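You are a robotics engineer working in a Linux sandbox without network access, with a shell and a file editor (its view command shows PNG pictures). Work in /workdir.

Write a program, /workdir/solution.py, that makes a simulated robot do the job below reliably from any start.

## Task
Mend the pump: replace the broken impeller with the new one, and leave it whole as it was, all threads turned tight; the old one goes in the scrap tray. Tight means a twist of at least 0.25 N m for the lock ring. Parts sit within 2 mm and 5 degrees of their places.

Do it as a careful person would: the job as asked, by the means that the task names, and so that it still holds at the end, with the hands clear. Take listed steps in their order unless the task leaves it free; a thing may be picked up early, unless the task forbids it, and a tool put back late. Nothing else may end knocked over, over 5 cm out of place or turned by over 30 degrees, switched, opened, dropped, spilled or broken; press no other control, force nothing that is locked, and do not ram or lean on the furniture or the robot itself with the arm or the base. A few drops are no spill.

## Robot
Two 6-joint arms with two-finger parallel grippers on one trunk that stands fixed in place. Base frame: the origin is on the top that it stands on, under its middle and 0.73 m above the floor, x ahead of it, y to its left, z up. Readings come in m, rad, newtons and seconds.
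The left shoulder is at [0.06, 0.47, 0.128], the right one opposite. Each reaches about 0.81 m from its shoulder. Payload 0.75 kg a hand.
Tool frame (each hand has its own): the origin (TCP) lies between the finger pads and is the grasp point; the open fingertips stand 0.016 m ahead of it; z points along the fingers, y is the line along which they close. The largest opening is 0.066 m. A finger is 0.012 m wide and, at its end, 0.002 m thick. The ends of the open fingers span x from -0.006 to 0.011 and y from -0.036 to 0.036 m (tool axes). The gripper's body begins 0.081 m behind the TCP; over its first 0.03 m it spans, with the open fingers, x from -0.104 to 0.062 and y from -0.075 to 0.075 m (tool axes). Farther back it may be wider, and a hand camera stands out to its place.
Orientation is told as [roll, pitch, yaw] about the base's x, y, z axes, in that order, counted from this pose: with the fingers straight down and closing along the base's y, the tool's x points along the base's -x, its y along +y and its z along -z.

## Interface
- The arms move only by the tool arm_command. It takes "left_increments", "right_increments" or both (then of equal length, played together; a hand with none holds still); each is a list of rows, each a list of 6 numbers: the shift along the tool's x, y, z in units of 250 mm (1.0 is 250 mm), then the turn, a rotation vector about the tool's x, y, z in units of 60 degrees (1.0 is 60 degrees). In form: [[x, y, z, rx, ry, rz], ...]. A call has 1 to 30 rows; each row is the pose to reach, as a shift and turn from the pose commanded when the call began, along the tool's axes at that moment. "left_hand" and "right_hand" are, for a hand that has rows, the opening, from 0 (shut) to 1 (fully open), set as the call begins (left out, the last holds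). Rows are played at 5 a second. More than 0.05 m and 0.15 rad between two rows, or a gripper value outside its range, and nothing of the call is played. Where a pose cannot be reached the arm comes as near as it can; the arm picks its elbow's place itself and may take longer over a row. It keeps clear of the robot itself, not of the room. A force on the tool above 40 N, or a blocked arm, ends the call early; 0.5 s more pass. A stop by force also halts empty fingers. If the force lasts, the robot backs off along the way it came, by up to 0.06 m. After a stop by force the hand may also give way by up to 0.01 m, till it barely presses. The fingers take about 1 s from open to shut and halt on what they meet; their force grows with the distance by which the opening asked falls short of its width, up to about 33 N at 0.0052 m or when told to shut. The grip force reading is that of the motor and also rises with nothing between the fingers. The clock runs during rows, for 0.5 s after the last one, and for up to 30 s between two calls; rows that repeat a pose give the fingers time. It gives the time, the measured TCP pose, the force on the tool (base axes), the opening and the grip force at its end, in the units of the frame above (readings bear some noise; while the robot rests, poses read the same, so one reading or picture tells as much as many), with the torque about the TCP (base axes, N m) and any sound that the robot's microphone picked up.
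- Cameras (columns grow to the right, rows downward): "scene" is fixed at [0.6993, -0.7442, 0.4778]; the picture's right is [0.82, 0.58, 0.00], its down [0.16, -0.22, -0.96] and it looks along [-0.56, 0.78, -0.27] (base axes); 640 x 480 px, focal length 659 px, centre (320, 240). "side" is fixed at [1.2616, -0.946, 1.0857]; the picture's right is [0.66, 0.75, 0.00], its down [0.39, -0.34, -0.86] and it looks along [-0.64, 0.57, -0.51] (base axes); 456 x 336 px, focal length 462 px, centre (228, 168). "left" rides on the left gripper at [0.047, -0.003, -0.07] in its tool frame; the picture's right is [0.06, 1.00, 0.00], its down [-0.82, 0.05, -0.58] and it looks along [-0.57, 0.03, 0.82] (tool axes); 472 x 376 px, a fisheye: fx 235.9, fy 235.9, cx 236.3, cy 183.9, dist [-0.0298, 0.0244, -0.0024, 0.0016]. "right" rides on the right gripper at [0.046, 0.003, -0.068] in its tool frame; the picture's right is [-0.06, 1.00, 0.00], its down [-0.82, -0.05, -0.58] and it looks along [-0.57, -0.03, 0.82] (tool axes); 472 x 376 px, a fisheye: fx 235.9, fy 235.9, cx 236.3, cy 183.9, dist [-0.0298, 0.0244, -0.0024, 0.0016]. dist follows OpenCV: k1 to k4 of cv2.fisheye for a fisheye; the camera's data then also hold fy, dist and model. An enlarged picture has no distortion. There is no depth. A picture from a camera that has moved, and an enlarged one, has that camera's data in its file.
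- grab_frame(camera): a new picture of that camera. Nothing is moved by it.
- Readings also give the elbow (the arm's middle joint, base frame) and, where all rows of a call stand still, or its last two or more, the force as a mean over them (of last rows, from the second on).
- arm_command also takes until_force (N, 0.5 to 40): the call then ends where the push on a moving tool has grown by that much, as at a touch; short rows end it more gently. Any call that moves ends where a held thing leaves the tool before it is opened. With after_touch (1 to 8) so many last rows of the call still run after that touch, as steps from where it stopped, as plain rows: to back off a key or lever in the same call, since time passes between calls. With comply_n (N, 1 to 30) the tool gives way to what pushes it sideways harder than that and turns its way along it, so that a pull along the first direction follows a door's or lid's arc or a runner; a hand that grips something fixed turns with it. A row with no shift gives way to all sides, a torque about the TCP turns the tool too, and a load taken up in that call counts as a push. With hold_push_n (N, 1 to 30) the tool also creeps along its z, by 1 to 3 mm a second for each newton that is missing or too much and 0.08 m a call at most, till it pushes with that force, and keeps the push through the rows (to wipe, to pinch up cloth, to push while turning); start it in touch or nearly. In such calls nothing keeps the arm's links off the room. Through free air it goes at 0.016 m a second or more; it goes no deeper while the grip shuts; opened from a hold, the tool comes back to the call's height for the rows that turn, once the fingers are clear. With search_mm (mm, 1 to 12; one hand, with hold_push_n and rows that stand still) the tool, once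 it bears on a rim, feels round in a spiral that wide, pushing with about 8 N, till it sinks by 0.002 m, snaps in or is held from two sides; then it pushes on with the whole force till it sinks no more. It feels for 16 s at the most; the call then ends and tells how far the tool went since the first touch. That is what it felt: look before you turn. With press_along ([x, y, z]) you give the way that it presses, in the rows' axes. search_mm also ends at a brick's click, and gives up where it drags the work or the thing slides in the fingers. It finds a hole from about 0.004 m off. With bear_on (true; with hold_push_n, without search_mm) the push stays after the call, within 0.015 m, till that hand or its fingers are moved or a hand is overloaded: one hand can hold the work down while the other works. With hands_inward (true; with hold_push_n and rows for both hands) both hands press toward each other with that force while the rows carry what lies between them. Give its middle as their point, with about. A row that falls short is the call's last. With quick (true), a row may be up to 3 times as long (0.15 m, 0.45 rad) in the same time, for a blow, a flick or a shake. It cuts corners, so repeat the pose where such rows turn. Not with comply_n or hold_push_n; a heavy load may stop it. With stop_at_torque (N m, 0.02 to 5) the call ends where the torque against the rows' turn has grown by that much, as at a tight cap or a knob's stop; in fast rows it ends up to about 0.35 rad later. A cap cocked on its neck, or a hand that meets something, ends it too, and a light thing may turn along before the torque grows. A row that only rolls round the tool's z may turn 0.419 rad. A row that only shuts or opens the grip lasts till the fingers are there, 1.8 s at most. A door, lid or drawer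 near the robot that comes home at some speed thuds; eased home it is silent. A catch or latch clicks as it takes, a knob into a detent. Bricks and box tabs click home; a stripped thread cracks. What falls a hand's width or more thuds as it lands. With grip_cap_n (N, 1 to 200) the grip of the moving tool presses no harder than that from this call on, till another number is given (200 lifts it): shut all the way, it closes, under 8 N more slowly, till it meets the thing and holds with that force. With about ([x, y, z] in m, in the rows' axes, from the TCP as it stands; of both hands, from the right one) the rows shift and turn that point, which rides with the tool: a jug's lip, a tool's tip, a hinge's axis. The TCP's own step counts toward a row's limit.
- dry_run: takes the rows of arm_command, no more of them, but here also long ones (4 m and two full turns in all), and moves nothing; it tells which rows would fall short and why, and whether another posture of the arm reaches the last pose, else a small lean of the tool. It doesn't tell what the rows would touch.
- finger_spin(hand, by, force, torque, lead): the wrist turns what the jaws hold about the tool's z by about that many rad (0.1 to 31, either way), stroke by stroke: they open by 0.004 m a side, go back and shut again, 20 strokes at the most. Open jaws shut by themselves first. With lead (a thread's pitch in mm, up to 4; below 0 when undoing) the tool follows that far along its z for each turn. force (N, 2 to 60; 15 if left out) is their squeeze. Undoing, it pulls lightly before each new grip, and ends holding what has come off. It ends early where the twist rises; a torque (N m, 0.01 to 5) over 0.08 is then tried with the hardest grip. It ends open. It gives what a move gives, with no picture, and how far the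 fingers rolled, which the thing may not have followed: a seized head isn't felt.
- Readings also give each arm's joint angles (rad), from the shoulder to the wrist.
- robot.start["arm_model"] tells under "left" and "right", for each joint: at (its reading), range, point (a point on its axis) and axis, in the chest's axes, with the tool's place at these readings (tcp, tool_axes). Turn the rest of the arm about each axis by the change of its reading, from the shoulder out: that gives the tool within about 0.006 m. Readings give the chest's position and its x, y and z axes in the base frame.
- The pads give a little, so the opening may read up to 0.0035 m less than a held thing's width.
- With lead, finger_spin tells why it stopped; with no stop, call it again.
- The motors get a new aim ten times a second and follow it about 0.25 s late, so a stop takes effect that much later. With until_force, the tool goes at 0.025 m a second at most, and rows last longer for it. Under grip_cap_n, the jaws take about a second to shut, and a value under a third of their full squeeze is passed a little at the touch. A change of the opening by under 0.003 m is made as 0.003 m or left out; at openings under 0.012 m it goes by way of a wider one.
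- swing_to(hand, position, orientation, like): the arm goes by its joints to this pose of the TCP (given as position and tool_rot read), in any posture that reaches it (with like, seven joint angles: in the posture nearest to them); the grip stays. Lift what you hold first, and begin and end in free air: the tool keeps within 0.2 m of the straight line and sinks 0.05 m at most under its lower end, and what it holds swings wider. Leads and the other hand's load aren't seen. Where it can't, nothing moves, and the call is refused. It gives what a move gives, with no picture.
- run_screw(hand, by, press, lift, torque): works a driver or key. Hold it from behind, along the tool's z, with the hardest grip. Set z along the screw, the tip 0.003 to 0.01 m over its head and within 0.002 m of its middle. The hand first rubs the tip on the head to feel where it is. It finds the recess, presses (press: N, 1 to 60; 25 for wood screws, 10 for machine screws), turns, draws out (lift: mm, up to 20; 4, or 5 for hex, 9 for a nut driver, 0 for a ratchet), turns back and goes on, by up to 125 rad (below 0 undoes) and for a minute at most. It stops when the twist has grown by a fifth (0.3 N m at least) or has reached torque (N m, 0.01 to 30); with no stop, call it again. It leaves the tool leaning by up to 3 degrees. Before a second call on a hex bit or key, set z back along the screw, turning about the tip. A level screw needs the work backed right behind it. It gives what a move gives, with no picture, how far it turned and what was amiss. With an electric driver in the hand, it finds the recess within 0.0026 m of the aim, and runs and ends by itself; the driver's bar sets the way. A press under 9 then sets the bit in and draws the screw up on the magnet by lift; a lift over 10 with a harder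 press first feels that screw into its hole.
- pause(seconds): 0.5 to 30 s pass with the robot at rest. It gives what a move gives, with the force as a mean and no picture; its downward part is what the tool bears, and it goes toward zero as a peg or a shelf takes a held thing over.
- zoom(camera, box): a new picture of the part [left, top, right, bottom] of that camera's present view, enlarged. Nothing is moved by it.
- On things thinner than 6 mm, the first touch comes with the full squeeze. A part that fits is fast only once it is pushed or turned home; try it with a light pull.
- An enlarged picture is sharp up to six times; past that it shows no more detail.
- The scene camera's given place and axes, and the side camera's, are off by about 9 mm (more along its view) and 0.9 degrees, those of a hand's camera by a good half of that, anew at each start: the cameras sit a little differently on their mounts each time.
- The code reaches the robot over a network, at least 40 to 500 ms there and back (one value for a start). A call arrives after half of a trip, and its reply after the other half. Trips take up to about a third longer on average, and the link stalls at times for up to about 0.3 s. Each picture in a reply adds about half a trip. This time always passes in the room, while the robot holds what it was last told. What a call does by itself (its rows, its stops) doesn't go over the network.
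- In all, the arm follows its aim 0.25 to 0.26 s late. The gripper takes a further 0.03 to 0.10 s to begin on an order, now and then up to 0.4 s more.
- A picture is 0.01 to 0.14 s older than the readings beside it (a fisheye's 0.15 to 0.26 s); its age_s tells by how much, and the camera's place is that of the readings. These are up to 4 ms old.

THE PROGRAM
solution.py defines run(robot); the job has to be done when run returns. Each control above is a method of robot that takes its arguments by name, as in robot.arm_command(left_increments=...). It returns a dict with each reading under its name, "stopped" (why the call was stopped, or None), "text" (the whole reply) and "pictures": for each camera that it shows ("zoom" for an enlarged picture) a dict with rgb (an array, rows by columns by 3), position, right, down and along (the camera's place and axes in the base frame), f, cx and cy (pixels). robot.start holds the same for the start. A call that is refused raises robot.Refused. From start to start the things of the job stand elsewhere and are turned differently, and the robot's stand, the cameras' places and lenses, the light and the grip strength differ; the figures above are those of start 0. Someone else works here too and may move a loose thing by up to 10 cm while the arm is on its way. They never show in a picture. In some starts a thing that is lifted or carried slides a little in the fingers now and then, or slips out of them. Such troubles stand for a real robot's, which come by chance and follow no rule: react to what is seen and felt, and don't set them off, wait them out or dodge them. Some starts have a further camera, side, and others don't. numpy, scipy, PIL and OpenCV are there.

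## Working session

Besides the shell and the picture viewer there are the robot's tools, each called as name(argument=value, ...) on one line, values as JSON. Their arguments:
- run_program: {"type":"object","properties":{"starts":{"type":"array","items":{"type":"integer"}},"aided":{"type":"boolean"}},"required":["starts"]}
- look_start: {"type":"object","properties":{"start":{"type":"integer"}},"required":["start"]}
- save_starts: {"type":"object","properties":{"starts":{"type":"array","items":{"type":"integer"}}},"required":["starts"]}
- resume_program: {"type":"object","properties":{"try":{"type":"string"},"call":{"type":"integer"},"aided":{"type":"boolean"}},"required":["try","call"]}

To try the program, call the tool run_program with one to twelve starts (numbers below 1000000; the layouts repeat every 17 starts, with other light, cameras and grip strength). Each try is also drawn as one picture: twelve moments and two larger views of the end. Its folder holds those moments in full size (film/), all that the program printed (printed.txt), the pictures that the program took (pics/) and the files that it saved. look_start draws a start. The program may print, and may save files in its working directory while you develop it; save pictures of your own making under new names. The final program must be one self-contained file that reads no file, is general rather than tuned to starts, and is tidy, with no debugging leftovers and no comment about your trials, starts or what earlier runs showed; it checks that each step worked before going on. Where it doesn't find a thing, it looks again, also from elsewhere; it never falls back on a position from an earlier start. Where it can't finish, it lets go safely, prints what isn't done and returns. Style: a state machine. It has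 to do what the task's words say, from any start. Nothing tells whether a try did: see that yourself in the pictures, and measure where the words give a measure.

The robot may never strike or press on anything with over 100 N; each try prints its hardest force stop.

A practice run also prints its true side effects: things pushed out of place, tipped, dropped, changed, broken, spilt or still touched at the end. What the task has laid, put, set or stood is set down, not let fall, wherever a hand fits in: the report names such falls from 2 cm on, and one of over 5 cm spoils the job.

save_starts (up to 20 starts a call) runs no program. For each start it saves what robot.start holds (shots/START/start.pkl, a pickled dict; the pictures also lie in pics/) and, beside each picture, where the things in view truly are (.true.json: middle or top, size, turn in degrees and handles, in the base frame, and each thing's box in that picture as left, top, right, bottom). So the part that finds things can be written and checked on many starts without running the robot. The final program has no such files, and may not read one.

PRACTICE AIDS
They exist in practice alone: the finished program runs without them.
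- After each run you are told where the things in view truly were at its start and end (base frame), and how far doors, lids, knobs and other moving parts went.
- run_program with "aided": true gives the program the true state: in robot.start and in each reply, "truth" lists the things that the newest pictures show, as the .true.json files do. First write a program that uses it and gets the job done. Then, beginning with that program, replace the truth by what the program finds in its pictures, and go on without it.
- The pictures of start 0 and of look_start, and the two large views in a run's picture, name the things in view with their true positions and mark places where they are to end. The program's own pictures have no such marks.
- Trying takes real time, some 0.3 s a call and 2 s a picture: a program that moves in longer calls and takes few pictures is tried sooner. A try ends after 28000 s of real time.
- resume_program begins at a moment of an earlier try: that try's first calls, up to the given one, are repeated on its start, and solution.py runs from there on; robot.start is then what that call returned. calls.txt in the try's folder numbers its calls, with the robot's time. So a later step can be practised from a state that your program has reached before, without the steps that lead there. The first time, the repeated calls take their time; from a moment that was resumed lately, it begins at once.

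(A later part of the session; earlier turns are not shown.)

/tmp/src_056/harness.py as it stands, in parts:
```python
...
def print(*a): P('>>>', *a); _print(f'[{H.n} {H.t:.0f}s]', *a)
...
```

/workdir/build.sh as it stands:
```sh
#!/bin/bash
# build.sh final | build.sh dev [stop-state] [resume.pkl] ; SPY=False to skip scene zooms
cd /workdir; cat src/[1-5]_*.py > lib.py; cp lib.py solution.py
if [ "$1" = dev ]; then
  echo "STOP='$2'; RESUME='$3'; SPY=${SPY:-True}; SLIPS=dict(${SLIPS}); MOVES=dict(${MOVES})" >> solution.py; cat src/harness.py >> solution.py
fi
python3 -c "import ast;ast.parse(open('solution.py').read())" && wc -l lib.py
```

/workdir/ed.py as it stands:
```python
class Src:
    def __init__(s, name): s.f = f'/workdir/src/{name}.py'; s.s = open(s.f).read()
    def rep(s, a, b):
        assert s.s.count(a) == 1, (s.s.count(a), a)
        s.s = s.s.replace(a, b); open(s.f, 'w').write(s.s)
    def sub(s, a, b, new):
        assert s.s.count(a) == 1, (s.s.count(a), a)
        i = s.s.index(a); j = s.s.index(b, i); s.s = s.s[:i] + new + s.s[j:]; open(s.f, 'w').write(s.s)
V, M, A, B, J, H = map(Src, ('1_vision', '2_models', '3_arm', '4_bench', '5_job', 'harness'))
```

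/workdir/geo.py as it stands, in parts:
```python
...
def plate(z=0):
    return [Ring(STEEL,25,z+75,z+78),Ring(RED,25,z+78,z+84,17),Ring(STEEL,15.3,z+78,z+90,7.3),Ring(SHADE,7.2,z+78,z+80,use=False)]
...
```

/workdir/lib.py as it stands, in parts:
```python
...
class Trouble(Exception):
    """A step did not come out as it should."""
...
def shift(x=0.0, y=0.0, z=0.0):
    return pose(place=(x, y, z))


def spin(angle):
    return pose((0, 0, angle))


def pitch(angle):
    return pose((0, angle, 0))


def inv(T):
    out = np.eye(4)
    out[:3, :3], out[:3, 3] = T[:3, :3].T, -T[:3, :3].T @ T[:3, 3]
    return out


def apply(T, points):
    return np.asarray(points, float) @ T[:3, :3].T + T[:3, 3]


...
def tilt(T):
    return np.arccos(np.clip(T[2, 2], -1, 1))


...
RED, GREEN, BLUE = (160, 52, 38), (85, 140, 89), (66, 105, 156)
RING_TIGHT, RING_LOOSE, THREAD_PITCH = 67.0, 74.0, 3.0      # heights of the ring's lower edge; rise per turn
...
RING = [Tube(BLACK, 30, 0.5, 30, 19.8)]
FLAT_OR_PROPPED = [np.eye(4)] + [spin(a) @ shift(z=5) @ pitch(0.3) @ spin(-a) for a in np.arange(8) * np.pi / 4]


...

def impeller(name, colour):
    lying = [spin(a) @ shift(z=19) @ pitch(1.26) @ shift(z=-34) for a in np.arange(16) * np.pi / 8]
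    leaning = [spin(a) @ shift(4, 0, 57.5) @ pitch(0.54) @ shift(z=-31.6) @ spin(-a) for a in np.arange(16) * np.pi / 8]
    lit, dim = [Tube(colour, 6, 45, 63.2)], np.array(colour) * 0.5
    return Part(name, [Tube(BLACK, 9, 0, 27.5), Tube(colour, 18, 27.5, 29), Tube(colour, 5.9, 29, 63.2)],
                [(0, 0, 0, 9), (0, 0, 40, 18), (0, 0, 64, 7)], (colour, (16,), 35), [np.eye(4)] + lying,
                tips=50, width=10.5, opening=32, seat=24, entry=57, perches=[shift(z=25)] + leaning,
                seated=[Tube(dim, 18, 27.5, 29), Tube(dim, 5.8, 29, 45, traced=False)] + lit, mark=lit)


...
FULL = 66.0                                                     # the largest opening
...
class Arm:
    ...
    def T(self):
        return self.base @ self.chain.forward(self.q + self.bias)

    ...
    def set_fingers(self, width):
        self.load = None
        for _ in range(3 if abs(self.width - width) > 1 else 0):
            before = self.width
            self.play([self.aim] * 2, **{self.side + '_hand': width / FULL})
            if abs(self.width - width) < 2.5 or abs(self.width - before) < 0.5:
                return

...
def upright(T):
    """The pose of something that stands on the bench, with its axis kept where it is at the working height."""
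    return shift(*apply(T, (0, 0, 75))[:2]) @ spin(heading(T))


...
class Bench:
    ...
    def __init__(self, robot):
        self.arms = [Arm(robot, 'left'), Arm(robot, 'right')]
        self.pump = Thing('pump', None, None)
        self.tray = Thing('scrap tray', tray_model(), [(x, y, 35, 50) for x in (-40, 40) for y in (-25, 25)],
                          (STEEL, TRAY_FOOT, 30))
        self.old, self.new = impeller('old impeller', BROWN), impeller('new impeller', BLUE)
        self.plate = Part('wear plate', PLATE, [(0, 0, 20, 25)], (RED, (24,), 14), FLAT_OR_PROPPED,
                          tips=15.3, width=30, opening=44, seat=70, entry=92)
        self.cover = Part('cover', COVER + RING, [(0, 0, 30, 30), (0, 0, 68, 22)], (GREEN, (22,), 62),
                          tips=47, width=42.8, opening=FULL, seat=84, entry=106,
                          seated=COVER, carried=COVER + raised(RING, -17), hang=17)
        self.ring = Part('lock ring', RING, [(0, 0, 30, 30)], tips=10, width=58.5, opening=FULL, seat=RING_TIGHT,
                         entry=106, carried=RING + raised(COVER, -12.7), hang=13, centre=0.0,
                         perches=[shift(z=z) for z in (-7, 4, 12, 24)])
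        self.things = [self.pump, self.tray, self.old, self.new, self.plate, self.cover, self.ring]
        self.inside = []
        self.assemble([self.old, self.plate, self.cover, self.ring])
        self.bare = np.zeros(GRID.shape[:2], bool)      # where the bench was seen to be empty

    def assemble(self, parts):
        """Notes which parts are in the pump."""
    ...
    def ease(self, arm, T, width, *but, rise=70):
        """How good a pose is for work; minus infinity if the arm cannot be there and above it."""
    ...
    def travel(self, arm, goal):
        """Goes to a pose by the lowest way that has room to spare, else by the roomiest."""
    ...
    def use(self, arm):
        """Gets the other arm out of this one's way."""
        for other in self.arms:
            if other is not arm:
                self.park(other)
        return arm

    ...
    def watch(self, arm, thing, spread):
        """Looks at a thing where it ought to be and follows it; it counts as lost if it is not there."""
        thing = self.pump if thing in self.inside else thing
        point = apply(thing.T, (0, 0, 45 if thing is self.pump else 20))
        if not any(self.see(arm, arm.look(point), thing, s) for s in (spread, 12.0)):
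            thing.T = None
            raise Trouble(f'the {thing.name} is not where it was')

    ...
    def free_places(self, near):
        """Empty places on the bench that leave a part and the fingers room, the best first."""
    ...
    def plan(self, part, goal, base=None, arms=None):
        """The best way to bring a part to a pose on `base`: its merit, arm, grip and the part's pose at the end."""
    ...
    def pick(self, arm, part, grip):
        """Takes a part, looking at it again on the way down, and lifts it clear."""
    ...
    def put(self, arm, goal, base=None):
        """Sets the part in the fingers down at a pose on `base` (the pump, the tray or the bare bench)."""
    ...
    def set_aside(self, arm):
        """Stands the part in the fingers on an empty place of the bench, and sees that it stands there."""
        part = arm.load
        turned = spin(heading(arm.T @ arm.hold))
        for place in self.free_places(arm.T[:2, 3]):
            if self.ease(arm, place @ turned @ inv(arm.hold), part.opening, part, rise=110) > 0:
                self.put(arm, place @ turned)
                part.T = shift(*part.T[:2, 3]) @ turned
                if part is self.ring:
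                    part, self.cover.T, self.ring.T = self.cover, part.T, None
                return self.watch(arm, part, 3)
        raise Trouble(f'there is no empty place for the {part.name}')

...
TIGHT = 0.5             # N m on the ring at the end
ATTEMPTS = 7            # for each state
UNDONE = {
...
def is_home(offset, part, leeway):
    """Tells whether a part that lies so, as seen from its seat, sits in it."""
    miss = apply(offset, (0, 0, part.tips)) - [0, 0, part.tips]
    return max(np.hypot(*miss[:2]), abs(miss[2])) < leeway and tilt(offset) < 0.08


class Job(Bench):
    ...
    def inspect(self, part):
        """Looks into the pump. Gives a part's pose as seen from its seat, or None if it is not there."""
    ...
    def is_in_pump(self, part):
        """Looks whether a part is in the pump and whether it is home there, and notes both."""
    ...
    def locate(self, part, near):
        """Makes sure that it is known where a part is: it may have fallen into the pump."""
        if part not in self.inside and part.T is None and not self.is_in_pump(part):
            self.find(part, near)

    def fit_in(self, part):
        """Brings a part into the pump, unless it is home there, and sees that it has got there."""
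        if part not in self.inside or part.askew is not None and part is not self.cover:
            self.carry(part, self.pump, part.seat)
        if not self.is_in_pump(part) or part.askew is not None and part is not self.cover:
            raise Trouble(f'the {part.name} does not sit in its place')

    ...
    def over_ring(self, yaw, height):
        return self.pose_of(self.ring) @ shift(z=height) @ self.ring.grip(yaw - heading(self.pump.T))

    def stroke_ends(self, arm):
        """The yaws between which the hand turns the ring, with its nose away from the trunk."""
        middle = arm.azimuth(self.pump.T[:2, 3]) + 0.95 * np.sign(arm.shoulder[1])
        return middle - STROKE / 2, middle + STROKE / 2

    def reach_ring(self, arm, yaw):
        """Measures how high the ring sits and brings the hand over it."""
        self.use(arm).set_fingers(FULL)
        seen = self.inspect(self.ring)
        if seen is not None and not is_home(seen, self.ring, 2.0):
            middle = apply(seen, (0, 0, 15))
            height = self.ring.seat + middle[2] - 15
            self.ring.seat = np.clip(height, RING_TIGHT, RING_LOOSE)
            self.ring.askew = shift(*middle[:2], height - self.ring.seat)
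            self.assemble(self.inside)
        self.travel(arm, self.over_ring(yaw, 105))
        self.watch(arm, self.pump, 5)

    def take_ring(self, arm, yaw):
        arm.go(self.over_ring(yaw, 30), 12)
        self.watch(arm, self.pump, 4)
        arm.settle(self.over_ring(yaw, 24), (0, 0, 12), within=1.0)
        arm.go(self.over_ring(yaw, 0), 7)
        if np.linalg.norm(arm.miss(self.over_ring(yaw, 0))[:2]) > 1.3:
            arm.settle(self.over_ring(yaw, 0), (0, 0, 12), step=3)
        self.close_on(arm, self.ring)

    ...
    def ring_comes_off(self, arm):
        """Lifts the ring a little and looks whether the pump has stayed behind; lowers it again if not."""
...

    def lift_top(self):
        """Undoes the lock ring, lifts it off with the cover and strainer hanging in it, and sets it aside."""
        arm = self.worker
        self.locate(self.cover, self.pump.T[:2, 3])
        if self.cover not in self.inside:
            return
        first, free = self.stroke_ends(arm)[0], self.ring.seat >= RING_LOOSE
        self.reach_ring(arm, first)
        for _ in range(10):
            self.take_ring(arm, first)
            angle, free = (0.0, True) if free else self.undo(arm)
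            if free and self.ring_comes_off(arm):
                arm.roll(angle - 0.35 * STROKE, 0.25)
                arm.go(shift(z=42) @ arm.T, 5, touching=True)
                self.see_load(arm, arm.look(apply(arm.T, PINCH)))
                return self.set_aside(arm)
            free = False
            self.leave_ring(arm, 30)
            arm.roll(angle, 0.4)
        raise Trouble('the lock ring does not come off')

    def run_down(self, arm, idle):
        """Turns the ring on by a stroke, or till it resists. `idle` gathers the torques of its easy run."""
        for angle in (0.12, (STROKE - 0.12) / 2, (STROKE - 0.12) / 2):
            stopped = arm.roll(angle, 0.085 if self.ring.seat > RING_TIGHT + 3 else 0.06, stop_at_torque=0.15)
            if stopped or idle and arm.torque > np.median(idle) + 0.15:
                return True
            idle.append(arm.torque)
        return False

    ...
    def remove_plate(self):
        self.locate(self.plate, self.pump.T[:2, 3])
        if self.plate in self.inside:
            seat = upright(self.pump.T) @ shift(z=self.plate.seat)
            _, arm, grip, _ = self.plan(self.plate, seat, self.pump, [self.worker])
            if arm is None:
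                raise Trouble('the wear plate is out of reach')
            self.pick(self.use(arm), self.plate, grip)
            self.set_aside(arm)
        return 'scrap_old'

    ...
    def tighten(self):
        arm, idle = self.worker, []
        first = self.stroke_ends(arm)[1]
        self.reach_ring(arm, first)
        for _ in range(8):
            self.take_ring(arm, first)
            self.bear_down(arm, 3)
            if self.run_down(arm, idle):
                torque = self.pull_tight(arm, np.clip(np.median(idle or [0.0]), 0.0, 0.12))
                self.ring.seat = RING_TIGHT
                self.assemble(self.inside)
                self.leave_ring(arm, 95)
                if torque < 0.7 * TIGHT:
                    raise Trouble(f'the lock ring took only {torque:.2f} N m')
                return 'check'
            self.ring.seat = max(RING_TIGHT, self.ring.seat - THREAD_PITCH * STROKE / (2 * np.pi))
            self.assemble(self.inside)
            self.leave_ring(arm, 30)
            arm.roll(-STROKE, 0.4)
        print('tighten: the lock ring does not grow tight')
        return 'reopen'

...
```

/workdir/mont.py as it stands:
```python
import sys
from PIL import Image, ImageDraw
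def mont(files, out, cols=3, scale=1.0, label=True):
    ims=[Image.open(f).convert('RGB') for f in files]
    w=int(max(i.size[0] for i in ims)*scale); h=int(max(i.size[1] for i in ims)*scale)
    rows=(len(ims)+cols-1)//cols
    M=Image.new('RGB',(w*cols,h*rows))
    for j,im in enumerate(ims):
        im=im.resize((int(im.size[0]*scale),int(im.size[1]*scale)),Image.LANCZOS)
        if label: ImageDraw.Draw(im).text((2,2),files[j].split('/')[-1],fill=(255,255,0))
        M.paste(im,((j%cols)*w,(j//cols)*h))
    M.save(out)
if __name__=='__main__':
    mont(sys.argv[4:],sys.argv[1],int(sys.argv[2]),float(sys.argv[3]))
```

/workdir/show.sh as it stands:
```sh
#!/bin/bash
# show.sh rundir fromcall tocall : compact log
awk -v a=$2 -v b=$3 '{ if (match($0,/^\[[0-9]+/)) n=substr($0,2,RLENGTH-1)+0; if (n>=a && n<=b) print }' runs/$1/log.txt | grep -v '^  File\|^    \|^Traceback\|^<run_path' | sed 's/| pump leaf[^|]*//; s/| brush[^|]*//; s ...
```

run_program(starts=[400,401,402,403,404,405,406,407,408,409,410,411], aided=true)

```text
start 400: the program ran to its end; ended at 771 s after 424 calls; force stops 0; side effects: none; picture: runs/056_start400/film.png
truly, at the start (base frame, m): new impeller middle [0.21, -0.165, 0.041], turned -73.0 degrees; pump cover middle [0.185, 0.05, 0.105], turned 90.0 degrees; lock ring middle [0.185, 0.05, 0.082], turned 90.0 degrees; inlet strainer middle [0.185, 0.05, 0.133], turned 90.0 degrees; scrap tray top [0.089, 0.238, 0.004], turned 85.0 degrees; pump body middle [0.185, 0.05, 0.038], turned 90.0 degrees; scrap tray middle [0.089, 0.238, 0.018], turned 85.0 degrees; pump parts board middle [0.074, -0.201, 0.019], turned 91.0 degrees
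truly, at the end (base frame, m): new impeller middle [0.186, 0.05, 0.056], turned -72.0 degrees; pump cover middle [0.185, 0.049, 0.105], turned 85.0 degrees; slip ring middle [0.185, 0.049, 0.09], turned 70.0 degrees; lock ring middle [0.185, 0.05, 0.082], turned 67.0 degrees; inlet strainer middle [0.185, 0.049, 0.133], turned 85.0 degrees; broken impeller middle [0.089, 0.241, 0.036], turned 91.0 degrees; scrap tray top [0.089, 0.238, 0.004], turned 85.0 degrees; scrap tray middle [0.089, 0.238, 0.018], turned 85.0 degrees; pump parts board middle [0.074, -0.201, 0.019], turned 91.0 degrees; pump body middle [0.185, 0.05, 0.038], turned 90.0 degrees
[424 771s] The pump is mended.
[424 771s] end cpu 80

start 401: the program ran to its end; ended at 776 s after 434 calls; force stops 0; side effects: none; picture: runs/056_start401/film.png
truly, at the start (base frame, m): new impeller middle [0.162, -0.207, 0.041], turned 111.0 degrees; pump cover middle [0.185, 0.0, 0.105], turned 90.0 degrees; slip ring middle [0.185, 0.0, 0.09], turned 90.0 degrees; lock ring middle [0.185, 0.0, 0.082], turned 90.0 degrees; inlet strainer middle [0.185, 0.0, 0.133], turned 90.0 degrees; scrap tray top [0.148, 0.263, 0.004], turned 79.0 degrees; pump body middle [0.185, 0.0, 0.038], turned 90.0 degrees; scrap tray middle [0.148, 0.263, 0.018], turned 79.0 degrees; pump parts board middle [0.107, -0.233, 0.019], turned 91.0 degrees
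truly, at the end (base frame, m): new impeller middle [0.185, -0.001, 0.056], turned 111.0 degrees; wear plate middle [0.185, -0.001, 0.08], turned 87.0 degrees; sealing ring middle [0.185, 0.0, 0.081], turned 86.0 degrees; pump cover middle [0.185, -0.001, 0.105], turned 86.0 degrees; slip ring middle [0.185, -0.001, 0.09], turned 106.0 degrees; lock ring middle [0.185, -0.001, 0.082], turned 107.0 degrees; inlet strainer middle [0.185, -0.001, 0.133], turned 86.0 degrees; broken impeller middle [0.149, 0.263, 0.036], turned 90.0 degrees; scrap tray top [0.148, 0.263, 0.004], turned 79.0 degrees; scrap tray middle [0.148, 0.263, 0.018], turned 79.0 degrees; pump parts board middle [0.107, -0.233, 0.019], turned 91.0 degrees
[434 776s] The pump is mended.
[434 776s] end cpu 83

start 402: the program ran to its end; ended at 792 s after 426 calls; force stops 0; side effects: none; picture: runs/056_start402/film.png
truly, at the start (base frame, m): new impeller middle [0.12, -0.201, 0.041], turned -89.0 degrees; pump cover middle [0.185, 0.05, 0.105], turned 90.0 degrees; lock ring middle [0.185, 0.05, 0.082], turned 90.0 degrees; inlet strainer middle [0.185, 0.05, 0.133], turned 90.0 degrees; scrap tray top [0.14, 0.237, 0.004], turned 79.0 degrees; pump body middle [0.185, 0.05, 0.038], turned 90.0 degrees; scrap tray middle [0.14, 0.237, 0.018], turned 79.0 degrees; pump parts board middle [0.112, -0.225, 0.019], turned 74.0 degrees
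truly, at the end (base frame, m): new impeller middle [0.185, 0.05, 0.056], turned -90.0 degrees; sealing ring middle [0.185, 0.049, 0.081], turned 84.0 degrees; pump cover middle [0.185, 0.049, 0.105], turned 82.0 degrees; slip ring middle [0.185, 0.049, 0.09], turned 80.0 degrees; lock ring middle [0.185, 0.05, 0.082], turned 76.0 degrees; inlet strainer middle [0.185, 0.049, 0.133], turned 82.0 degrees; broken impeller middle [0.139, 0.238, 0.036], turned 97.0 degrees; scrap tray top [0.14, 0.237, 0.004], turned 79.0 degrees; scrap tray middle [0.14, 0.237, 0.018], turned 79.0 degrees; pump parts board middle [0.112, -0.225, 0.019], turned 74.0 degrees
[426 792s] The pump is mended.
[426 792s] end cpu 78

start 403: the program ran to its end; ended at 805 s after 428 calls; force stops 0; side effects: none; picture: runs/056_start403/film.png
truly, at the start (base frame, m): new impeller middle [0.106, -0.208, 0.041], turned -41.0 degrees; pump cover middle [0.135, 0.0, 0.105], turned 90.0 degrees; lock ring middle [0.135, 0.0, 0.082], turned 90.0 degrees; inlet strainer middle [0.135, 0.0, 0.133], turned 90.0 degrees; scrap tray top [0.09, 0.206, 0.004], turned 72.0 degrees; pump body middle [0.135, 0.0, 0.038], turned 90.0 degrees; scrap tray middle [0.09, 0.206, 0.018], turned 72.0 degrees; pump parts board middle [0.084, -0.224, 0.019], turned 91.0 degrees
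truly, at the end (base frame, m): new impeller middle [0.135, 0.0, 0.056], turned -42.0 degrees; wear plate middle [0.135, 0.0, 0.08], turned 79.0 degrees; sealing ring middle [0.135, 0.0, 0.081], turned 77.0 degrees; pump cover middle [0.135, 0.0, 0.105], turned 88.0 degrees; slip ring middle [0.135, 0.0, 0.09], turned 87.0 degrees; lock ring middle [0.135, 0.0, 0.082], turned 80.0 degrees; inlet strainer middle [0.135, 0.0, 0.133], turned 88.0 degrees; broken impeller middle [0.09, 0.211, 0.036], turned 100.0 degrees; scrap tray top [0.09, 0.206, 0.004], turned 72.0 degrees; scrap tray middle [0.09, 0.206, 0.018], turned 72.0 degrees; pump parts board middle [0.084, -0.224, 0.019], turned 91.0 degrees
[428 805s] The pump is mended.
[428 805s] end cpu 80

start 404: the program ran to its end; ended at 776 s after 411 calls; force stops 0; side effects: none; picture: runs/056_start404/film.png
truly, at the start (base frame, m): new impeller middle [0.123, -0.18, 0.041], turned -160.0 degrees; pump cover middle [0.135, 0.05, 0.105], turned 90.0 degrees; slip ring middle [0.135, 0.05, 0.09], turned 90.0 degrees; lock ring middle [0.135, 0.05, 0.082], turned 90.0 degrees; inlet strainer middle [0.135, 0.05, 0.133], turned 90.0 degrees; scrap tray top [0.047, 0.278, 0.004], turned 89.0 degrees; scrap tray middle [0.047, 0.278, 0.018], turned 89.0 degrees; pump body middle [0.135, 0.05, 0.038], turned 90.0 degrees
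truly, at the end (base frame, m): new impeller middle [0.135, 0.049, 0.056], turned -160.0 degrees; wear plate middle [0.135, 0.05, 0.08], turned 89.0 degrees; sealing ring middle [0.135, 0.05, 0.081], turned 89.0 degrees; pump cover middle [0.136, 0.05, 0.105], turned 87.0 degrees; slip ring middle [0.135, 0.05, 0.09], turned 87.0 degrees; lock ring middle [0.135, 0.05, 0.082], turned 77.0 degrees; inlet strainer middle [0.136, 0.05, 0.133], turned 87.0 degrees; broken impeller middle [0.051, 0.305, 0.036], turned 90.0 degrees; scrap tray top [0.047, 0.278, 0.004], turned 89.0 degrees; scrap tray middle [0.047, 0.278, 0.018], turned 89.0 degrees; pump parts board middle [0.043, -0.2, 0.019], turned 89.0 degrees
[411 776s] The pump is mended.
[411 776s] end cpu 83

start 405: the program ran to its end; ended at 778 s after 415 calls; force stops 0; side effects: none; picture: runs/056_start405/film.png
truly, at the start (base frame, m): new impeller middle [0.207, -0.135, 0.041], turned 95.0 degrees; pump cover middle [0.185, 0.05, 0.105], turned 90.0 degrees; lock ring middle [0.185, 0.05, 0.082], turned 90.0 degrees; inlet strainer middle [0.185, 0.05, 0.133], turned 90.0 degrees; scrap tray top [0.083, 0.256, 0.004], turned 59.0 degrees; pump body middle [0.185, 0.05, 0.038], turned 90.0 degrees; pump parts board middle [0.115, -0.22, 0.019], turned 95.0 degrees; scrap tray middle [0.083, 0.256, 0.018], turned 59.0 degrees
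truly, at the end (base frame, m): new impeller middle [0.185, 0.05, 0.056], turned 95.0 degrees; sealing ring middle [0.184, 0.05, 0.081], turned 92.0 degrees; pump cover middle [0.185, 0.05, 0.105], turned 88.0 degrees; slip ring middle [0.185, 0.049, 0.09], turned 88.0 degrees; lock ring middle [0.185, 0.05, 0.082], turned 84.0 degrees; inlet strainer middle [0.185, 0.05, 0.133], turned 88.0 degrees; broken impeller middle [0.082, 0.261, 0.036], turned 92.0 degrees; scrap tray top [0.083, 0.256, 0.004], turned 59.0 degrees; scrap tray middle [0.083, 0.256, 0.018], turned 59.0 degrees; pump parts board middle [0.115, -0.22, 0.019], turned 95.0 degrees; pump body middle [0.185, 0.05, 0.038], turned 90.0 degrees
[415 778s] The pump is mended.
[415 778s] end cpu 79

start 406: the program ran to its end; ended at 868 s after 425 calls; force stops 0; side effects: none; picture: runs/056_start406/film.png
truly, at the start (base frame, m): new impeller middle [0.042, -0.093, 0.041], turned 92.0 degrees; pump cover middle [0.135, 0.05, 0.105], turned 90.0 degrees; lock ring middle [0.135, 0.05, 0.082], turned 90.0 degrees; inlet strainer middle [0.135, 0.05, 0.133], turned 90.0 degrees; scrap tray top [0.024, 0.259, 0.004], turned 105.0 degrees
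truly, at the end (base frame, m): new impeller middle [0.136, 0.05, 0.056], turned 92.0 degrees; wear plate middle [0.135, 0.05, 0.08], turned 84.0 degrees; sealing ring middle [0.135, 0.05, 0.081], turned 81.0 degrees; pump cover middle [0.135, 0.05, 0.105], turned 85.0 degrees; slip ring middle [0.135, 0.05, 0.09], turned 85.0 degrees; lock ring middle [0.135, 0.05, 0.082], turned 71.0 degrees; inlet strainer middle [0.135, 0.05, 0.133], turned 85.0 degrees; broken impeller middle [0.028, 0.264, 0.036], turned 90.0 degrees; scrap tray top [0.024, 0.259, 0.004], turned 105.0 degrees; scrap tray middle [0.024, 0.259, 0.018], turned 105.0 degrees; pump parts board middle [0.014, -0.213, 0.019], turned 92.0 degrees
[425 868s] The pump is mended.
[425 868s] end cpu 80

start 407: the program ran to its end; ended at 874 s after 433 calls; force stops 0; side effects: none; picture: runs/056_start407/film.png
truly, at the start (base frame, m): new impeller middle [0.0, -0.201, 0.041], turned 146.0 degrees; pump cover middle [0.135, 0.05, 0.105], turned 90.0 degrees; lock ring middle [0.135, 0.05, 0.082], turned 90.0 degrees; inlet strainer middle [0.135, 0.05, 0.133], turned 90.0 degrees; scrap tray top [0.135, 0.265, 0.004], turned 108.0 degrees; scrap tray middle [0.135, 0.265, 0.018], turned 108.0 degrees; pump body middle [0.135, 0.05, 0.038], turned 90.0 degrees
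truly, at the end (base frame, m): new impeller middle [0.135, 0.049, 0.056], turned -166.0 degrees; wear plate middle [0.135, 0.05, 0.08], turned 88.0 degrees; sealing ring middle [0.135, 0.05, 0.081], turned 61.0 degrees; pump cover middle [0.135, 0.049, 0.105], turned 84.0 degrees; slip ring middle [0.135, 0.049, 0.09], turned 81.0 degrees; lock ring middle [0.135, 0.05, 0.082], turned -3.0 degrees; inlet strainer middle [0.135, 0.049, 0.133], turned 84.0 degrees; broken impeller middle [0.134, 0.269, 0.036], turned 90.0 degrees; scrap tray top [0.135, 0.265, 0.004], turned 108.0 degrees; scrap tray middle [0.135, 0.265, 0.018], turned 108.0 degrees; pump parts board middle [0.012, -0.229, 0.019], turned 92.0 degrees
[210 408s] fit_new: the new impeller is not where it was
[433 874s] The pump is mended.
[433 874s] end cpu 85

start 408: the program ran to its end; ended at 745 s after 403 calls; force stops 0; side effects: none; picture: runs/056_start408/film.png
truly, at the start (base frame, m): new impeller middle [0.167, -0.095, 0.041], turned 113.0 degrees; pump cover middle [0.185, 0.05, 0.105], turned 90.0 degrees; lock ring middle [0.185, 0.05, 0.082], turned 90.0 degrees; inlet strainer middle [0.185, 0.05, 0.133], turned 90.0 degrees; scrap tray top [0.151, 0.262, 0.004], turned 66.0 degrees; scrap tray middle [0.151, 0.262, 0.018], turned 66.0 degrees; pump body middle [0.185, 0.05, 0.038], turned 90.0 degrees; pump parts board middle [0.13, -0.212, 0.019], turned 95.0 degrees
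truly, at the end (base frame, m): new impeller middle [0.185, 0.05, 0.056], turned 112.0 degrees; pump cover middle [0.185, 0.049, 0.105], turned 88.0 degrees; slip ring middle [0.185, 0.049, 0.09], turned 90.0 degrees; lock ring middle [0.185, 0.05, 0.082], turned 75.0 degrees; inlet strainer middle [0.185, 0.049, 0.133], turned 88.0 degrees; broken impeller middle [0.15, 0.264, 0.036], turned 90.0 degrees; scrap tray top [0.151, 0.262, 0.004], turned 66.0 degrees; scrap tray middle [0.151, 0.262, 0.018], turned 66.0 degrees; pump parts board middle [0.13, -0.212, 0.019], turned 95.0 degrees; pump body middle [0.185, 0.05, 0.038], turned 90.0 degrees
[403 745s] The pump is mended.
[403 745s] end cpu 79

start 409: the program ran to its end; ended at 759 s after 409 calls; force stops 0; side effects: none; picture: runs/056_start409/film.png
truly, at the start (base frame, m): new impeller middle [0.213, -0.203, 0.041], turned -171.0 degrees; pump cover middle [0.185, 0.0, 0.105], turned 90.0 degrees; lock ring middle [0.185, 0.0, 0.082], turned 90.0 degrees; inlet strainer middle [0.185, 0.0, 0.133], turned 90.0 degrees; scrap tray top [0.175, 0.294, 0.004], turned 90.0 degrees; pump body middle [0.185, 0.0, 0.038], turned 90.0 degrees; scrap tray middle [0.175, 0.294, 0.018], turned 90.0 degrees
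truly, at the end (base frame, m): new impeller middle [0.185, 0.0, 0.056], turned -172.0 degrees; wear plate middle [0.185, 0.0, 0.08], turned 87.0 degrees; sealing ring middle [0.185, 0.001, 0.081], turned 86.0 degrees; pump cover middle [0.185, 0.0, 0.105], turned 83.0 degrees; slip ring middle [0.185, 0.0, 0.09], turned 78.0 degrees; lock ring middle [0.185, 0.0, 0.082], turned 79.0 degrees; inlet strainer middle [0.185, 0.0, 0.133], turned 83.0 degrees; broken impeller middle [0.172, 0.297, 0.036], turned 87.0 degrees; scrap tray top [0.175, 0.294, 0.004], turned 90.0 degrees; scrap tray middle [0.175, 0.294, 0.018], turned 90.0 degrees; pump parts board middle [0.078, -0.234, 0.019], turned 92.0 degrees
[409 759s] The pump is mended.
[409 759s] end cpu 78

start 410: the program ran to its end; ended at 900 s after 462 calls; force stops 0; side effects: none; picture: runs/056_start410/film.png
truly, at the start (base frame, m): new impeller middle [0.066, -0.156, 0.041], turned 103.0 degrees; pump cover middle [0.185, 0.05, 0.105], turned 90.0 degrees; lock ring middle [0.185, 0.05, 0.082], turned 90.0 degrees; inlet strainer middle [0.185, 0.05, 0.133], turned 90.0 degrees; scrap tray top [0.111, 0.255, 0.004], turned 114.0 degrees; pump body middle [0.185, 0.05, 0.038], turned 90.0 degrees; scrap tray middle [0.111, 0.255, 0.018], turned 114.0 degrees; pump parts board middle [0.08, -0.209, 0.019], turned 86.0 degrees
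truly, at the end (base frame, m): new impeller middle [0.185, 0.05, 0.056], turned 101.0 degrees; pump cover middle [0.185, 0.05, 0.105], turned 94.0 degrees; slip ring middle [0.185, 0.05, 0.09], turned 81.0 degrees; lock ring middle [0.185, 0.051, 0.082], turned 88.0 degrees; inlet strainer middle [0.185, 0.05, 0.133], turned 94.0 degrees; broken impeller middle [0.109, 0.264, 0.036], turned 91.0 degrees; scrap tray top [0.111, 0.254, 0.004], turned 114.0 degrees; scrap tray middle [0.111, 0.254, 0.018], turned 114.0 degrees; pump parts board middle [0.08, -0.209, 0.019], turned 86.0 degrees; pump body middle [0.185, 0.051, 0.038], turned 90.0 degrees
[127 246s] open_top: the left arm was stopped: it fell short
[462 900s] The pump is mended.
[462 900s] end cpu 74

start 411: the program ran to its end; ended at 1001 s after 505 calls; force stops 1, the hardest at 40 N; side effects: none; picture: runs/056_start411/film.png
truly, at the start (base frame, m): new impeller middle [0.111, -0.175, 0.041], turned -3.0 degrees; pump cover middle [0.135, 0.0, 0.105], turned 90.0 degrees; slip ring middle [0.135, 0.0, 0.09], turned 90.0 degrees; lock ring middle [0.135, 0.0, 0.082], turned 90.0 degrees; inlet strainer middle [0.135, 0.0, 0.133], turned 90.0 degrees; scrap tray top [0.032, 0.176, 0.004], turned 86.0 degrees; pump body middle [0.135, 0.0, 0.038], turned 90.0 degrees; pump parts board middle [0.082, -0.232, 0.019], turned 92.0 degrees; scrap tray middle [0.032, 0.176, 0.018], turned 86.0 degrees
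truly, at the end (base frame, m): new impeller middle [0.134, 0.0, 0.056], turned -2.0 degrees; wear plate middle [0.115, 0.041, 0.018], turned 65.0 degrees; sealing ring middle [0.115, 0.042, 0.019], turned 46.0 degrees; pump cover middle [0.059, 0.064, 0.032], turned 69.0 degrees; lock ring middle [0.062, 0.061, 0.033], turned -119.0 degrees; inlet strainer middle [0.032, 0.07, 0.026], turned 69.0 degrees; broken impeller middle [0.032, 0.186, 0.036], turned 91.0 degrees; scrap tray top [0.031, 0.179, 0.004], turned 87.0 degrees; pump parts board middle [0.082, -0.232, 0.019], turned 92.0 degrees; pump body middle [0.135, 0.0, 0.038], turned 90.0 degrees; scrap tray middle [0.031, 0.179, 0.018], turned 87.0 degrees
[340 620s] tighten: the left arm was stopped: stopped in row 1 (left hand): the force on the tool passed its limit at 40 N (the readings are from after the stop); the commanded pose is now the measured one
[356 662s] tighten: the fingers did not get hold of the lock ring
[374 707s] tighten: the fingers did not get hold of the lock ring
[392 752s] tighten: the fingers did not get hold of the lock ring
[406 787s] tighten: the pump is not where it was
[457 899s] tighten: the pump is nowhere to be seen
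[505 1001s] tighten: the pump is nowhere to be seen
[505 1001s] Not done: the lock ring is not tight.
[505 1001s] end cpu 177
```

```bash
cd /workdir; ./show.sh 056_start411 300 410 330 | grep -v "patches\|colour\|see_inside\|Traceback\|^$\|step miss" | sed 's/body .*| wear plat/wear plat/; s/| new impel[^|]*//; s/| broken im.*//; s/| sealing[^|]*//; s/| slip ring[^|]*//' | cut -c1-190 | head -48; python3 mont.py /tmp/a.png 4 0.62 $(ls runs/056_start411/s03[2-9]*.jpg runs/056_start411/s040*.jpg | head -8) $(ls runs/056_start411/m03[3-4]*.jpg | tail -8)
```

```text
[301 538s] see cover 0.69 d [-0.1 0.4 0.2 -0.1 -0.2 0. ] [163.5 130.7 0.1] t0.6 y72
[303 541s] closed cover w 42.6 hold [-0.8 0. -2. ]
[305 545s] see_load cover 0.79 d [-0.1 -0.2 0.4 -0.7 -0.4 0. ] [162.3 131.4 39.6] t0.3 y71
[306 545s] TRUTH picked wear plat [ 0 0 80] t0 | pump cove [ 36 136 62] t0 | lock ring [ 36 136 39] t0 | inlet str [ 36 136 90] t0 
[310 554s] see_load cover 0.80 d [-0. -0. 0.1 -0.1 -0.1 -0. ] [122.9 -6. 115.9] t0.9 y72
[310 554s] see_pump pump 0.57 d [ 0.3 0.1 0.3 0. -0.1 -0.3] [124.1 -5.2 0.3] t0.1 y-1
[312 558s] see_load cover 0.82 d [ 0.1 0. -0.1 0. -0. -0. ] [124.5 -5. 106.5] t0.5 y72
[312 558s] see_pump pump 0.54 d [-0.1 -0. 0.8 0.1 -0. -0.2] [123.9 -5.2 0.8] t0.1 y-1
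[313 560s] settled [ 0.4 0.3 -0.6]
[319 572s] lowered cover rest 0.3 xy [-0.7 -0.3] f [1.2, -3.2, 13.5]
[323 578s] TRUTH released wear plat [ 0 -1 80] t0 | pump cove [ -1 -1 105] t0 | lock ring [-3 -3 88] t16 | inlet str [ -1 -1 133] t0 
[325 580s] see_pump pump 0.47 d [-0.5 -0.1 0.3 0.3 -0.4 -0.3] [124. -5. 0.3] t0.5 y-2
[325 580s] inspected cover (array([ 0. , -0.3, -0.2]), (0.2))
[325 580s] ===== tighten cpu 77
[327 584s] see_pump pump 0.45 d [ 0.2 -0.1 0.3 0.2 -0.5 0. ] [124.3 -5.2 0.3] t0.5 y-2
[329 591s] see_pump pump 0.52 d [ 0.4 -0.2 -0. 0.4 -0.3 0.3] [124.5 -5.1 -0. ] t0.5 y-1
[329 591s] inspected lock ring (array([-0.1, -2.2, -3.8]), (14.6))
[331 601s] see_pump pump 0.70 d [ 0.2 1.1 0.1 0.6 -0.2 0.6] [124.4 -3.8 0.1] t0.6 y-1
[333 604s] see_pump pump 0.51 d [ 0.2 0.4 0.3 0.7 -0.2 0.1] [124.6 -3.3 0.3] t0.7 y-1
[335 609s] settled [ 0.8 0.1 -1.1]
[340 620s] STOP stopped in row 1 (left hand): the force on the tool passed its limit at 40 N (the readings are from after the stop); the commanded pose is now the measured one
[340 620s] >>> tighten: the left arm was stopped: stopped in row 1 (left hand): the force on the tool passed its limit at 40 N (the readings are from after the stop); the commanded pose is n
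[341 620s] TRUTH trouble wear plat [-1 0 80] t0 | pump cove [ -2 -1 105] t0 | lock ring [-5 -2 88] t18 | inlet str [ -2 -1 133] t0 
[342 624s] ===== tighten cpu 87
[346 633s] see_pump pump 0.26 d [ 0.2 -0.4 0.6 0.1 -0.1 0. ] [124.7 -4.5 0.6] t0.2 y-1
[346 633s] see_pump fingers 0.52 d [-0.1 -1. 0.2 -0.4 -0.2 -0.4] 
[348 641s] see_pump pump 0.30 d [ 0.3 0.3 0.5 0.1 0. -0.1] [124.6 -4.8 0.5] t0.1 y-1
[348 641s] see_pump fingers 0.59 d [ 0.2 0.2 0.2 -0.1 -0.3 0.1] 
[348 641s] inspected lock ring False
[350 650s] see_pump pump 0.53 d [-0.1 0.7 0.1 0. 0.1 0. ] [124.3 -4.3 0.1] t0.1 y-1
[352 654s] see_pump pump 0.45 d [-0.1 0.3 0.1 -0. -0. 0.2] [124.3 -4. 0.1] t0.0 y-1
[353 657s] settled [-0.4 0. -1.3]
[356 662s] >>> tighten: the fingers did not get hold of the lock ring
[357 662s] TRUTH trouble wear plat [-20 41 18] t0 | pump cove [-76 64 32] t104 | lock ring [-73 61 33] t112 | inlet str [-103 70 26] t104 
[359 667s] ===== tighten cpu 97
[363 676s] see_pump pump 0.27 d [ 0.3 -0.9 0.3 -0.1 -0. -0.2] [124.7 -5. 0.3] t0.1 y-1
[363 676s] see_pump fingers 0.52 d [ 0.1 -1.1 0.1 -0.3 -0.2 -0.4] 
[365 684s] see_pump pump 0.31 d [ 0.4 0.1 0.8 0. -0. -0.2] [124.8 -4.9 0.8] t0.0 y-1
[365 684s] see_pump fingers 0.58 d [ 0.3 0.1 0.5 -0. -0.3 0. ] 
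[365 684s] inspected lock ring False
[367 693s] see_pump pump 0.52 d [-0.2 0.8 0.2 0. 0. 0.2] [124.5 -4.2 0.2] t0.1 y-1
[369 697s] see_pump pump 0.42 d [-0.7 0.3 -0.1 -0.1 -0.4 0.3] [124.4 -4. -0.1] t0.4 y-0
[371 702s] settled [-0.1 0.2 0.7]
[374 707s] >>> tighten: the fingers did not get hold of the lock ring
[375 707s] TRUTH trouble wear plat [-20 41 18] t0 | pump cove [-76 64 32] t104 | lock ring [-73 61 33] t112 | inlet str [-103 70 26] t104 
[377 712s] ===== tighten cpu 107
[381 722s] see_pump pump 0.26 d [ 0.7 -0.6 0.5 0.1 -0. -0.1] [124.6 -4.4 0.5] t0.1 y-1
[381 722s] see_pump fingers 0.52 d [ 0.4 -1. 0.4 -0.4 -0.2 -0.5] ls: cannot access 'runs/056_start411/s040*.jpg': No such file or directory
```

View /tmp/a.png

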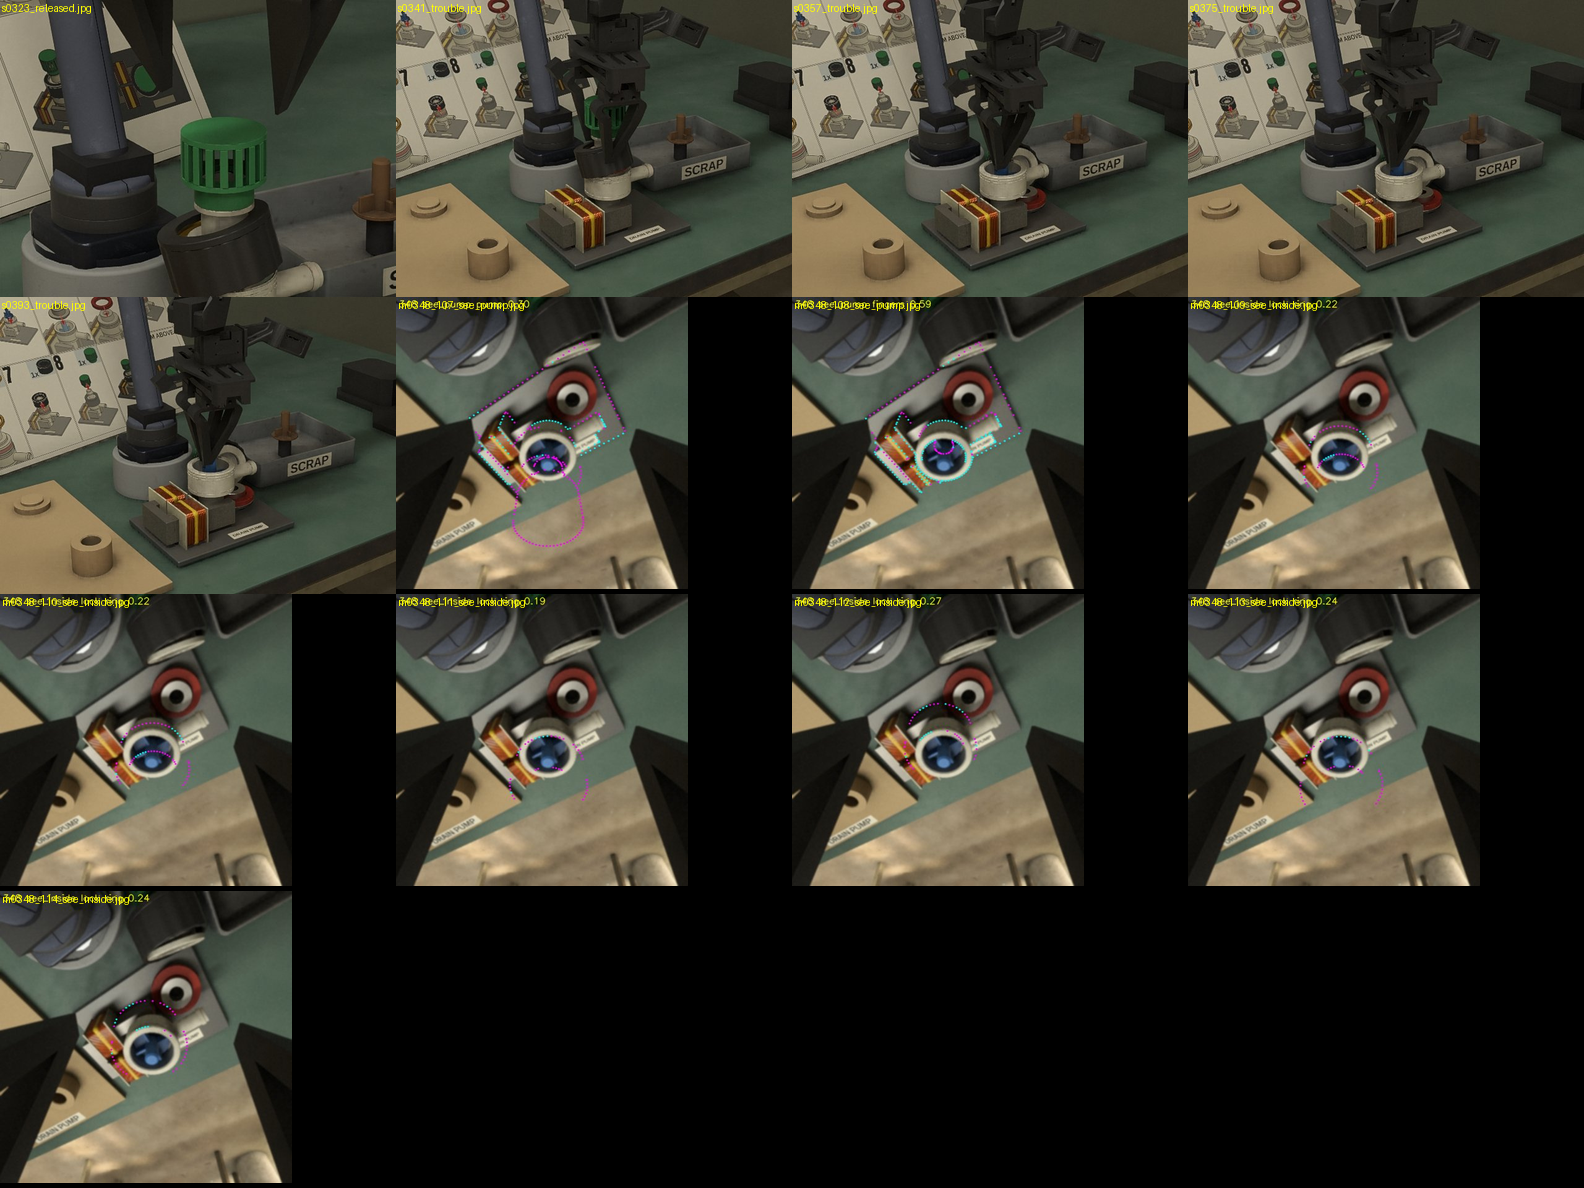

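```bash
cd /workdir && grep -h "inspected lock ring" runs/04[4-9]_*/log.txt runs/05*/log.txt | sed 's/.*float64(//; s/)).*//; s/.*False/None/' | python3 -c "
import sys,collections
v=[l.strip() for l in sys.stdin]; print(len(v), sorted(collections.Counter('None' if x=='None' else int(float(x)) for x in v).items(), key=str))"; grep "inspected lock ring False" runs/04[4-9]_*/log.txt runs/05*/log.txt | grep -v start411 | cut -c1-80; grep -h "TRUTH released\|TRUTH trouble" runs/04[4-9]_*/log.txt runs/05*/log.txt | grep -o "lock ring \[[^]]*\] t[0-9]*" | grep -v " t0\| t1$" | sort | uniq -c; ./show.sh 056_start410 116 140 250 | grep -v "patches\|colour\|see_inside\|Traceback\|^$\|step miss" | sed 's/body .*| pump cove/pump cove/; s/| slip ring[^|]*//' | cut -c1-230; grep -A8 "fell short" runs/056_start410/log.txt | grep File | sed 's/.*line//'
```

```text
131 [('None', 4), (0, 56), (1, 69), (14, 1), (2, 1)]
      1 lock ring [-151   55   16] t2
      1 lock ring [-3 -3 88] t16
      1 lock ring [-5 -2 88] t18
      3 lock ring [-73  61  33] t112
[117 222s] see_load lock ring 0.64 d [-1.1 0.5 -0.2 1.4 -4.7 -0. ] [180.2 50.1 132. ] t6.0 y74
[120 230s] see_load lock ring 0.59 d [ 0.1 0.1 -0.3 0.1 -0.2 -0. ] [ 28.1 108.4 35. ] t0.4 y74
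[127 246s] TEXT left hand out of reach, approached as far as the arm can: row 6 (row 6: the arm would meet the robot's body; short by 0.003 m and 0.0 rad)
[127 246s] >>> open_top: the left arm was stopped: it fell short
[128 246s] TRUTH trouble pump cove [-151 57 21] t0 | lock ring [-151 55 16] t2 | inlet str [-151 57 49] t0 
[137 267s] see_load lock ring 0.80 d [-0.7 -0. 0. -0.9 0.9 -0. ] [220.1 355.2 32.3] t1.1 y83
 661, in trace
 1751, in play
 630, in play
```

```bash
cd /workdir && python3 - <<'E'
from ed import *
J.sub("    def reach_ring(self","    def take_ring(self",'''    def ring_is_level(self):
        """Looks at the ring and notes how it sits. Tells whether it lies level, so that the fingers fit round it."""
        seen = self.inspect(self.ring)
        if seen is None or tilt(seen) > LEVEL:
            self.ring.askew = seen
        elif not is_home(seen, self.ring, 2.0):
            middle = apply(seen, (0, 0, 15))
            height = self.ring.seat + middle[2] - 15
            self.ring.seat = np.clip(height, RING_TIGHT, RING_LOOSE)
            self.ring.askew = shift(*middle[:2], height - self.ring.seat)
        self.assemble(self.inside)
        return seen is not None and tilt(seen) <= LEVEL

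    def reach_ring(self, arm, yaw):
        self.travel(arm, self.over_ring(yaw, 105))
        arm.set_fingers(FULL)
        self.watch(arm, self.pump, 5)

''')
J.rep("""        elif not is_home(seen, self.ring, 2.0):
""","""        elif is_home(seen, self.ring, 2.0):
            self.ring.askew = None
        else:
""")
J.rep("and tilt(offset) < 0.08","and tilt(offset) < LEVEL")
J.rep("ATTEMPTS = 7 ","LEVEL = 0.08            # the largest tilt of a part that sits as it should\nATTEMPTS = 7 ")
J.sub("    def lift_top(self):","        first, free = self.stroke_ends",'''    def unscrew(self, arm):
        """Undoes the lock ring, lifts it off with the cover and strainer hanging in it, and sets it aside."""
''')
J.rep("""            if free and self.ring_comes_off(arm):
""","""            if free and self.ring_comes_off(arm):
                self.ring.seat = RING_LOOSE
""")
J.rep("""    def run_down(self""",'''    def lift_top(self):
        """Takes the ring and the cover off: by the ring, or by the strainer if the loose ring lies cocked."""
        self.locate(self.cover, self.pump.T[:2, 3])
        if self.cover not in self.inside:
            return
        if self.ring_is_level():
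            self.unscrew(self.worker)
        elif self.is_in_pump(self.cover) and self.ring.seat >= RING_LOOSE - 1:
            self.take_out(self.cover)
        else:
            raise Trouble('the lock ring does not show on its thread')

    def run_down(self''')
J.sub("            seat = upright(self.pump.T) @ shift(z=self.plate.seat)","        return 'scrap_old'","            self.take_out(self.plate)\n")
J.rep("""    def fit_in(self, part):""",'''    def take_out(self, part):
        """Lifts a part out of the pump and sets it aside."""
        _, arm, grip, _ = self.plan(part, upright(self.pump.T) @ shift(z=part.seat), self.pump, [self.worker])
        if arm is None:
            raise Trouble(f'the {part.name} is out of reach')
        self.pick(self.use(arm), part, grip)
        self.set_aside(arm)

    def fit_in(self, part):''')
J.rep("""        arm, idle = self.worker, []
        first = self.stroke_ends(arm)[1]
""","""        if not self.ring_is_level():
            print('tighten: the lock ring does not lie level on the pump')
            return 'reopen'
        arm, idle = self.worker, []
        first = self.stroke_ends(arm)[1]
""")
B.rep("""                         perches=[shift(z=z) for z in (-7, 4, 12, 24)])""","""                         perches=[shift(z=z) for z in (-7, 4, 12, 24)] + tipped(shift(3.5, 0, 14), 0.27, 15, 8))""")
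B.rep("(RED, (24,), 14), FLAT_OR_PROPPED,","(RED, (24,), 14),\n                          [np.eye(4)] + tipped(shift(z=5), 0.3, 0, 8),")
M.rep("""FLAT_OR_PROPPED = [np.eye(4)] + [spin(a) @ shift(z=5) @ pitch(0.3) @ spin(-a) for a in np.arange(8) * np.pi / 4]
""","")
M.rep("""def impeller(name, colour):
""",'''def tipped(place, angle, height, count):
    """Poses all round the compass of a thing that is tipped by an angle, with its axis at that height in a place."""
    return [spin(a) @ place @ pitch(angle) @ shift(z=-height) @ spin(-a) for a in np.arange(count) * 2 * np.pi / count]


def impeller(name, colour):
''')
M.sub("    lying = [spin(a)","    lit, dim =","    lying, leaning = tipped(shift(z=19), 1.26, 34, 16), tipped(shift(4, 0, 57.5), 0.54, 31.6, 16)\n")
B.sub("        for place in self.free_places(arm.T[:2, 3]):","        raise Trouble(f'there is no empty","""        places = [place @ turned for place in self.free_places(arm.T[:2, 3])]
        for least in (12, 0):
            for place in places:
                if self.ease(arm, place @ inv(arm.hold), part.opening, part, rise=110) > least:
                    self.put(arm, place)
                    part.T = shift(*part.T[:2, 3]) @ turned
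                    if part is self.ring:
                        part, self.cover.T, self.ring.T = self.cover, part.T, None
                    return self.watch(arm, part, 3)
""")
E
./build.sh dev "" /workdir/runs/056_start411/state_tighten_325.pkl; awk 'length > 120 {print FILENAME": "FNR": "length}' src/[1-5]_*.py
```

```text
1652 lib.py
```

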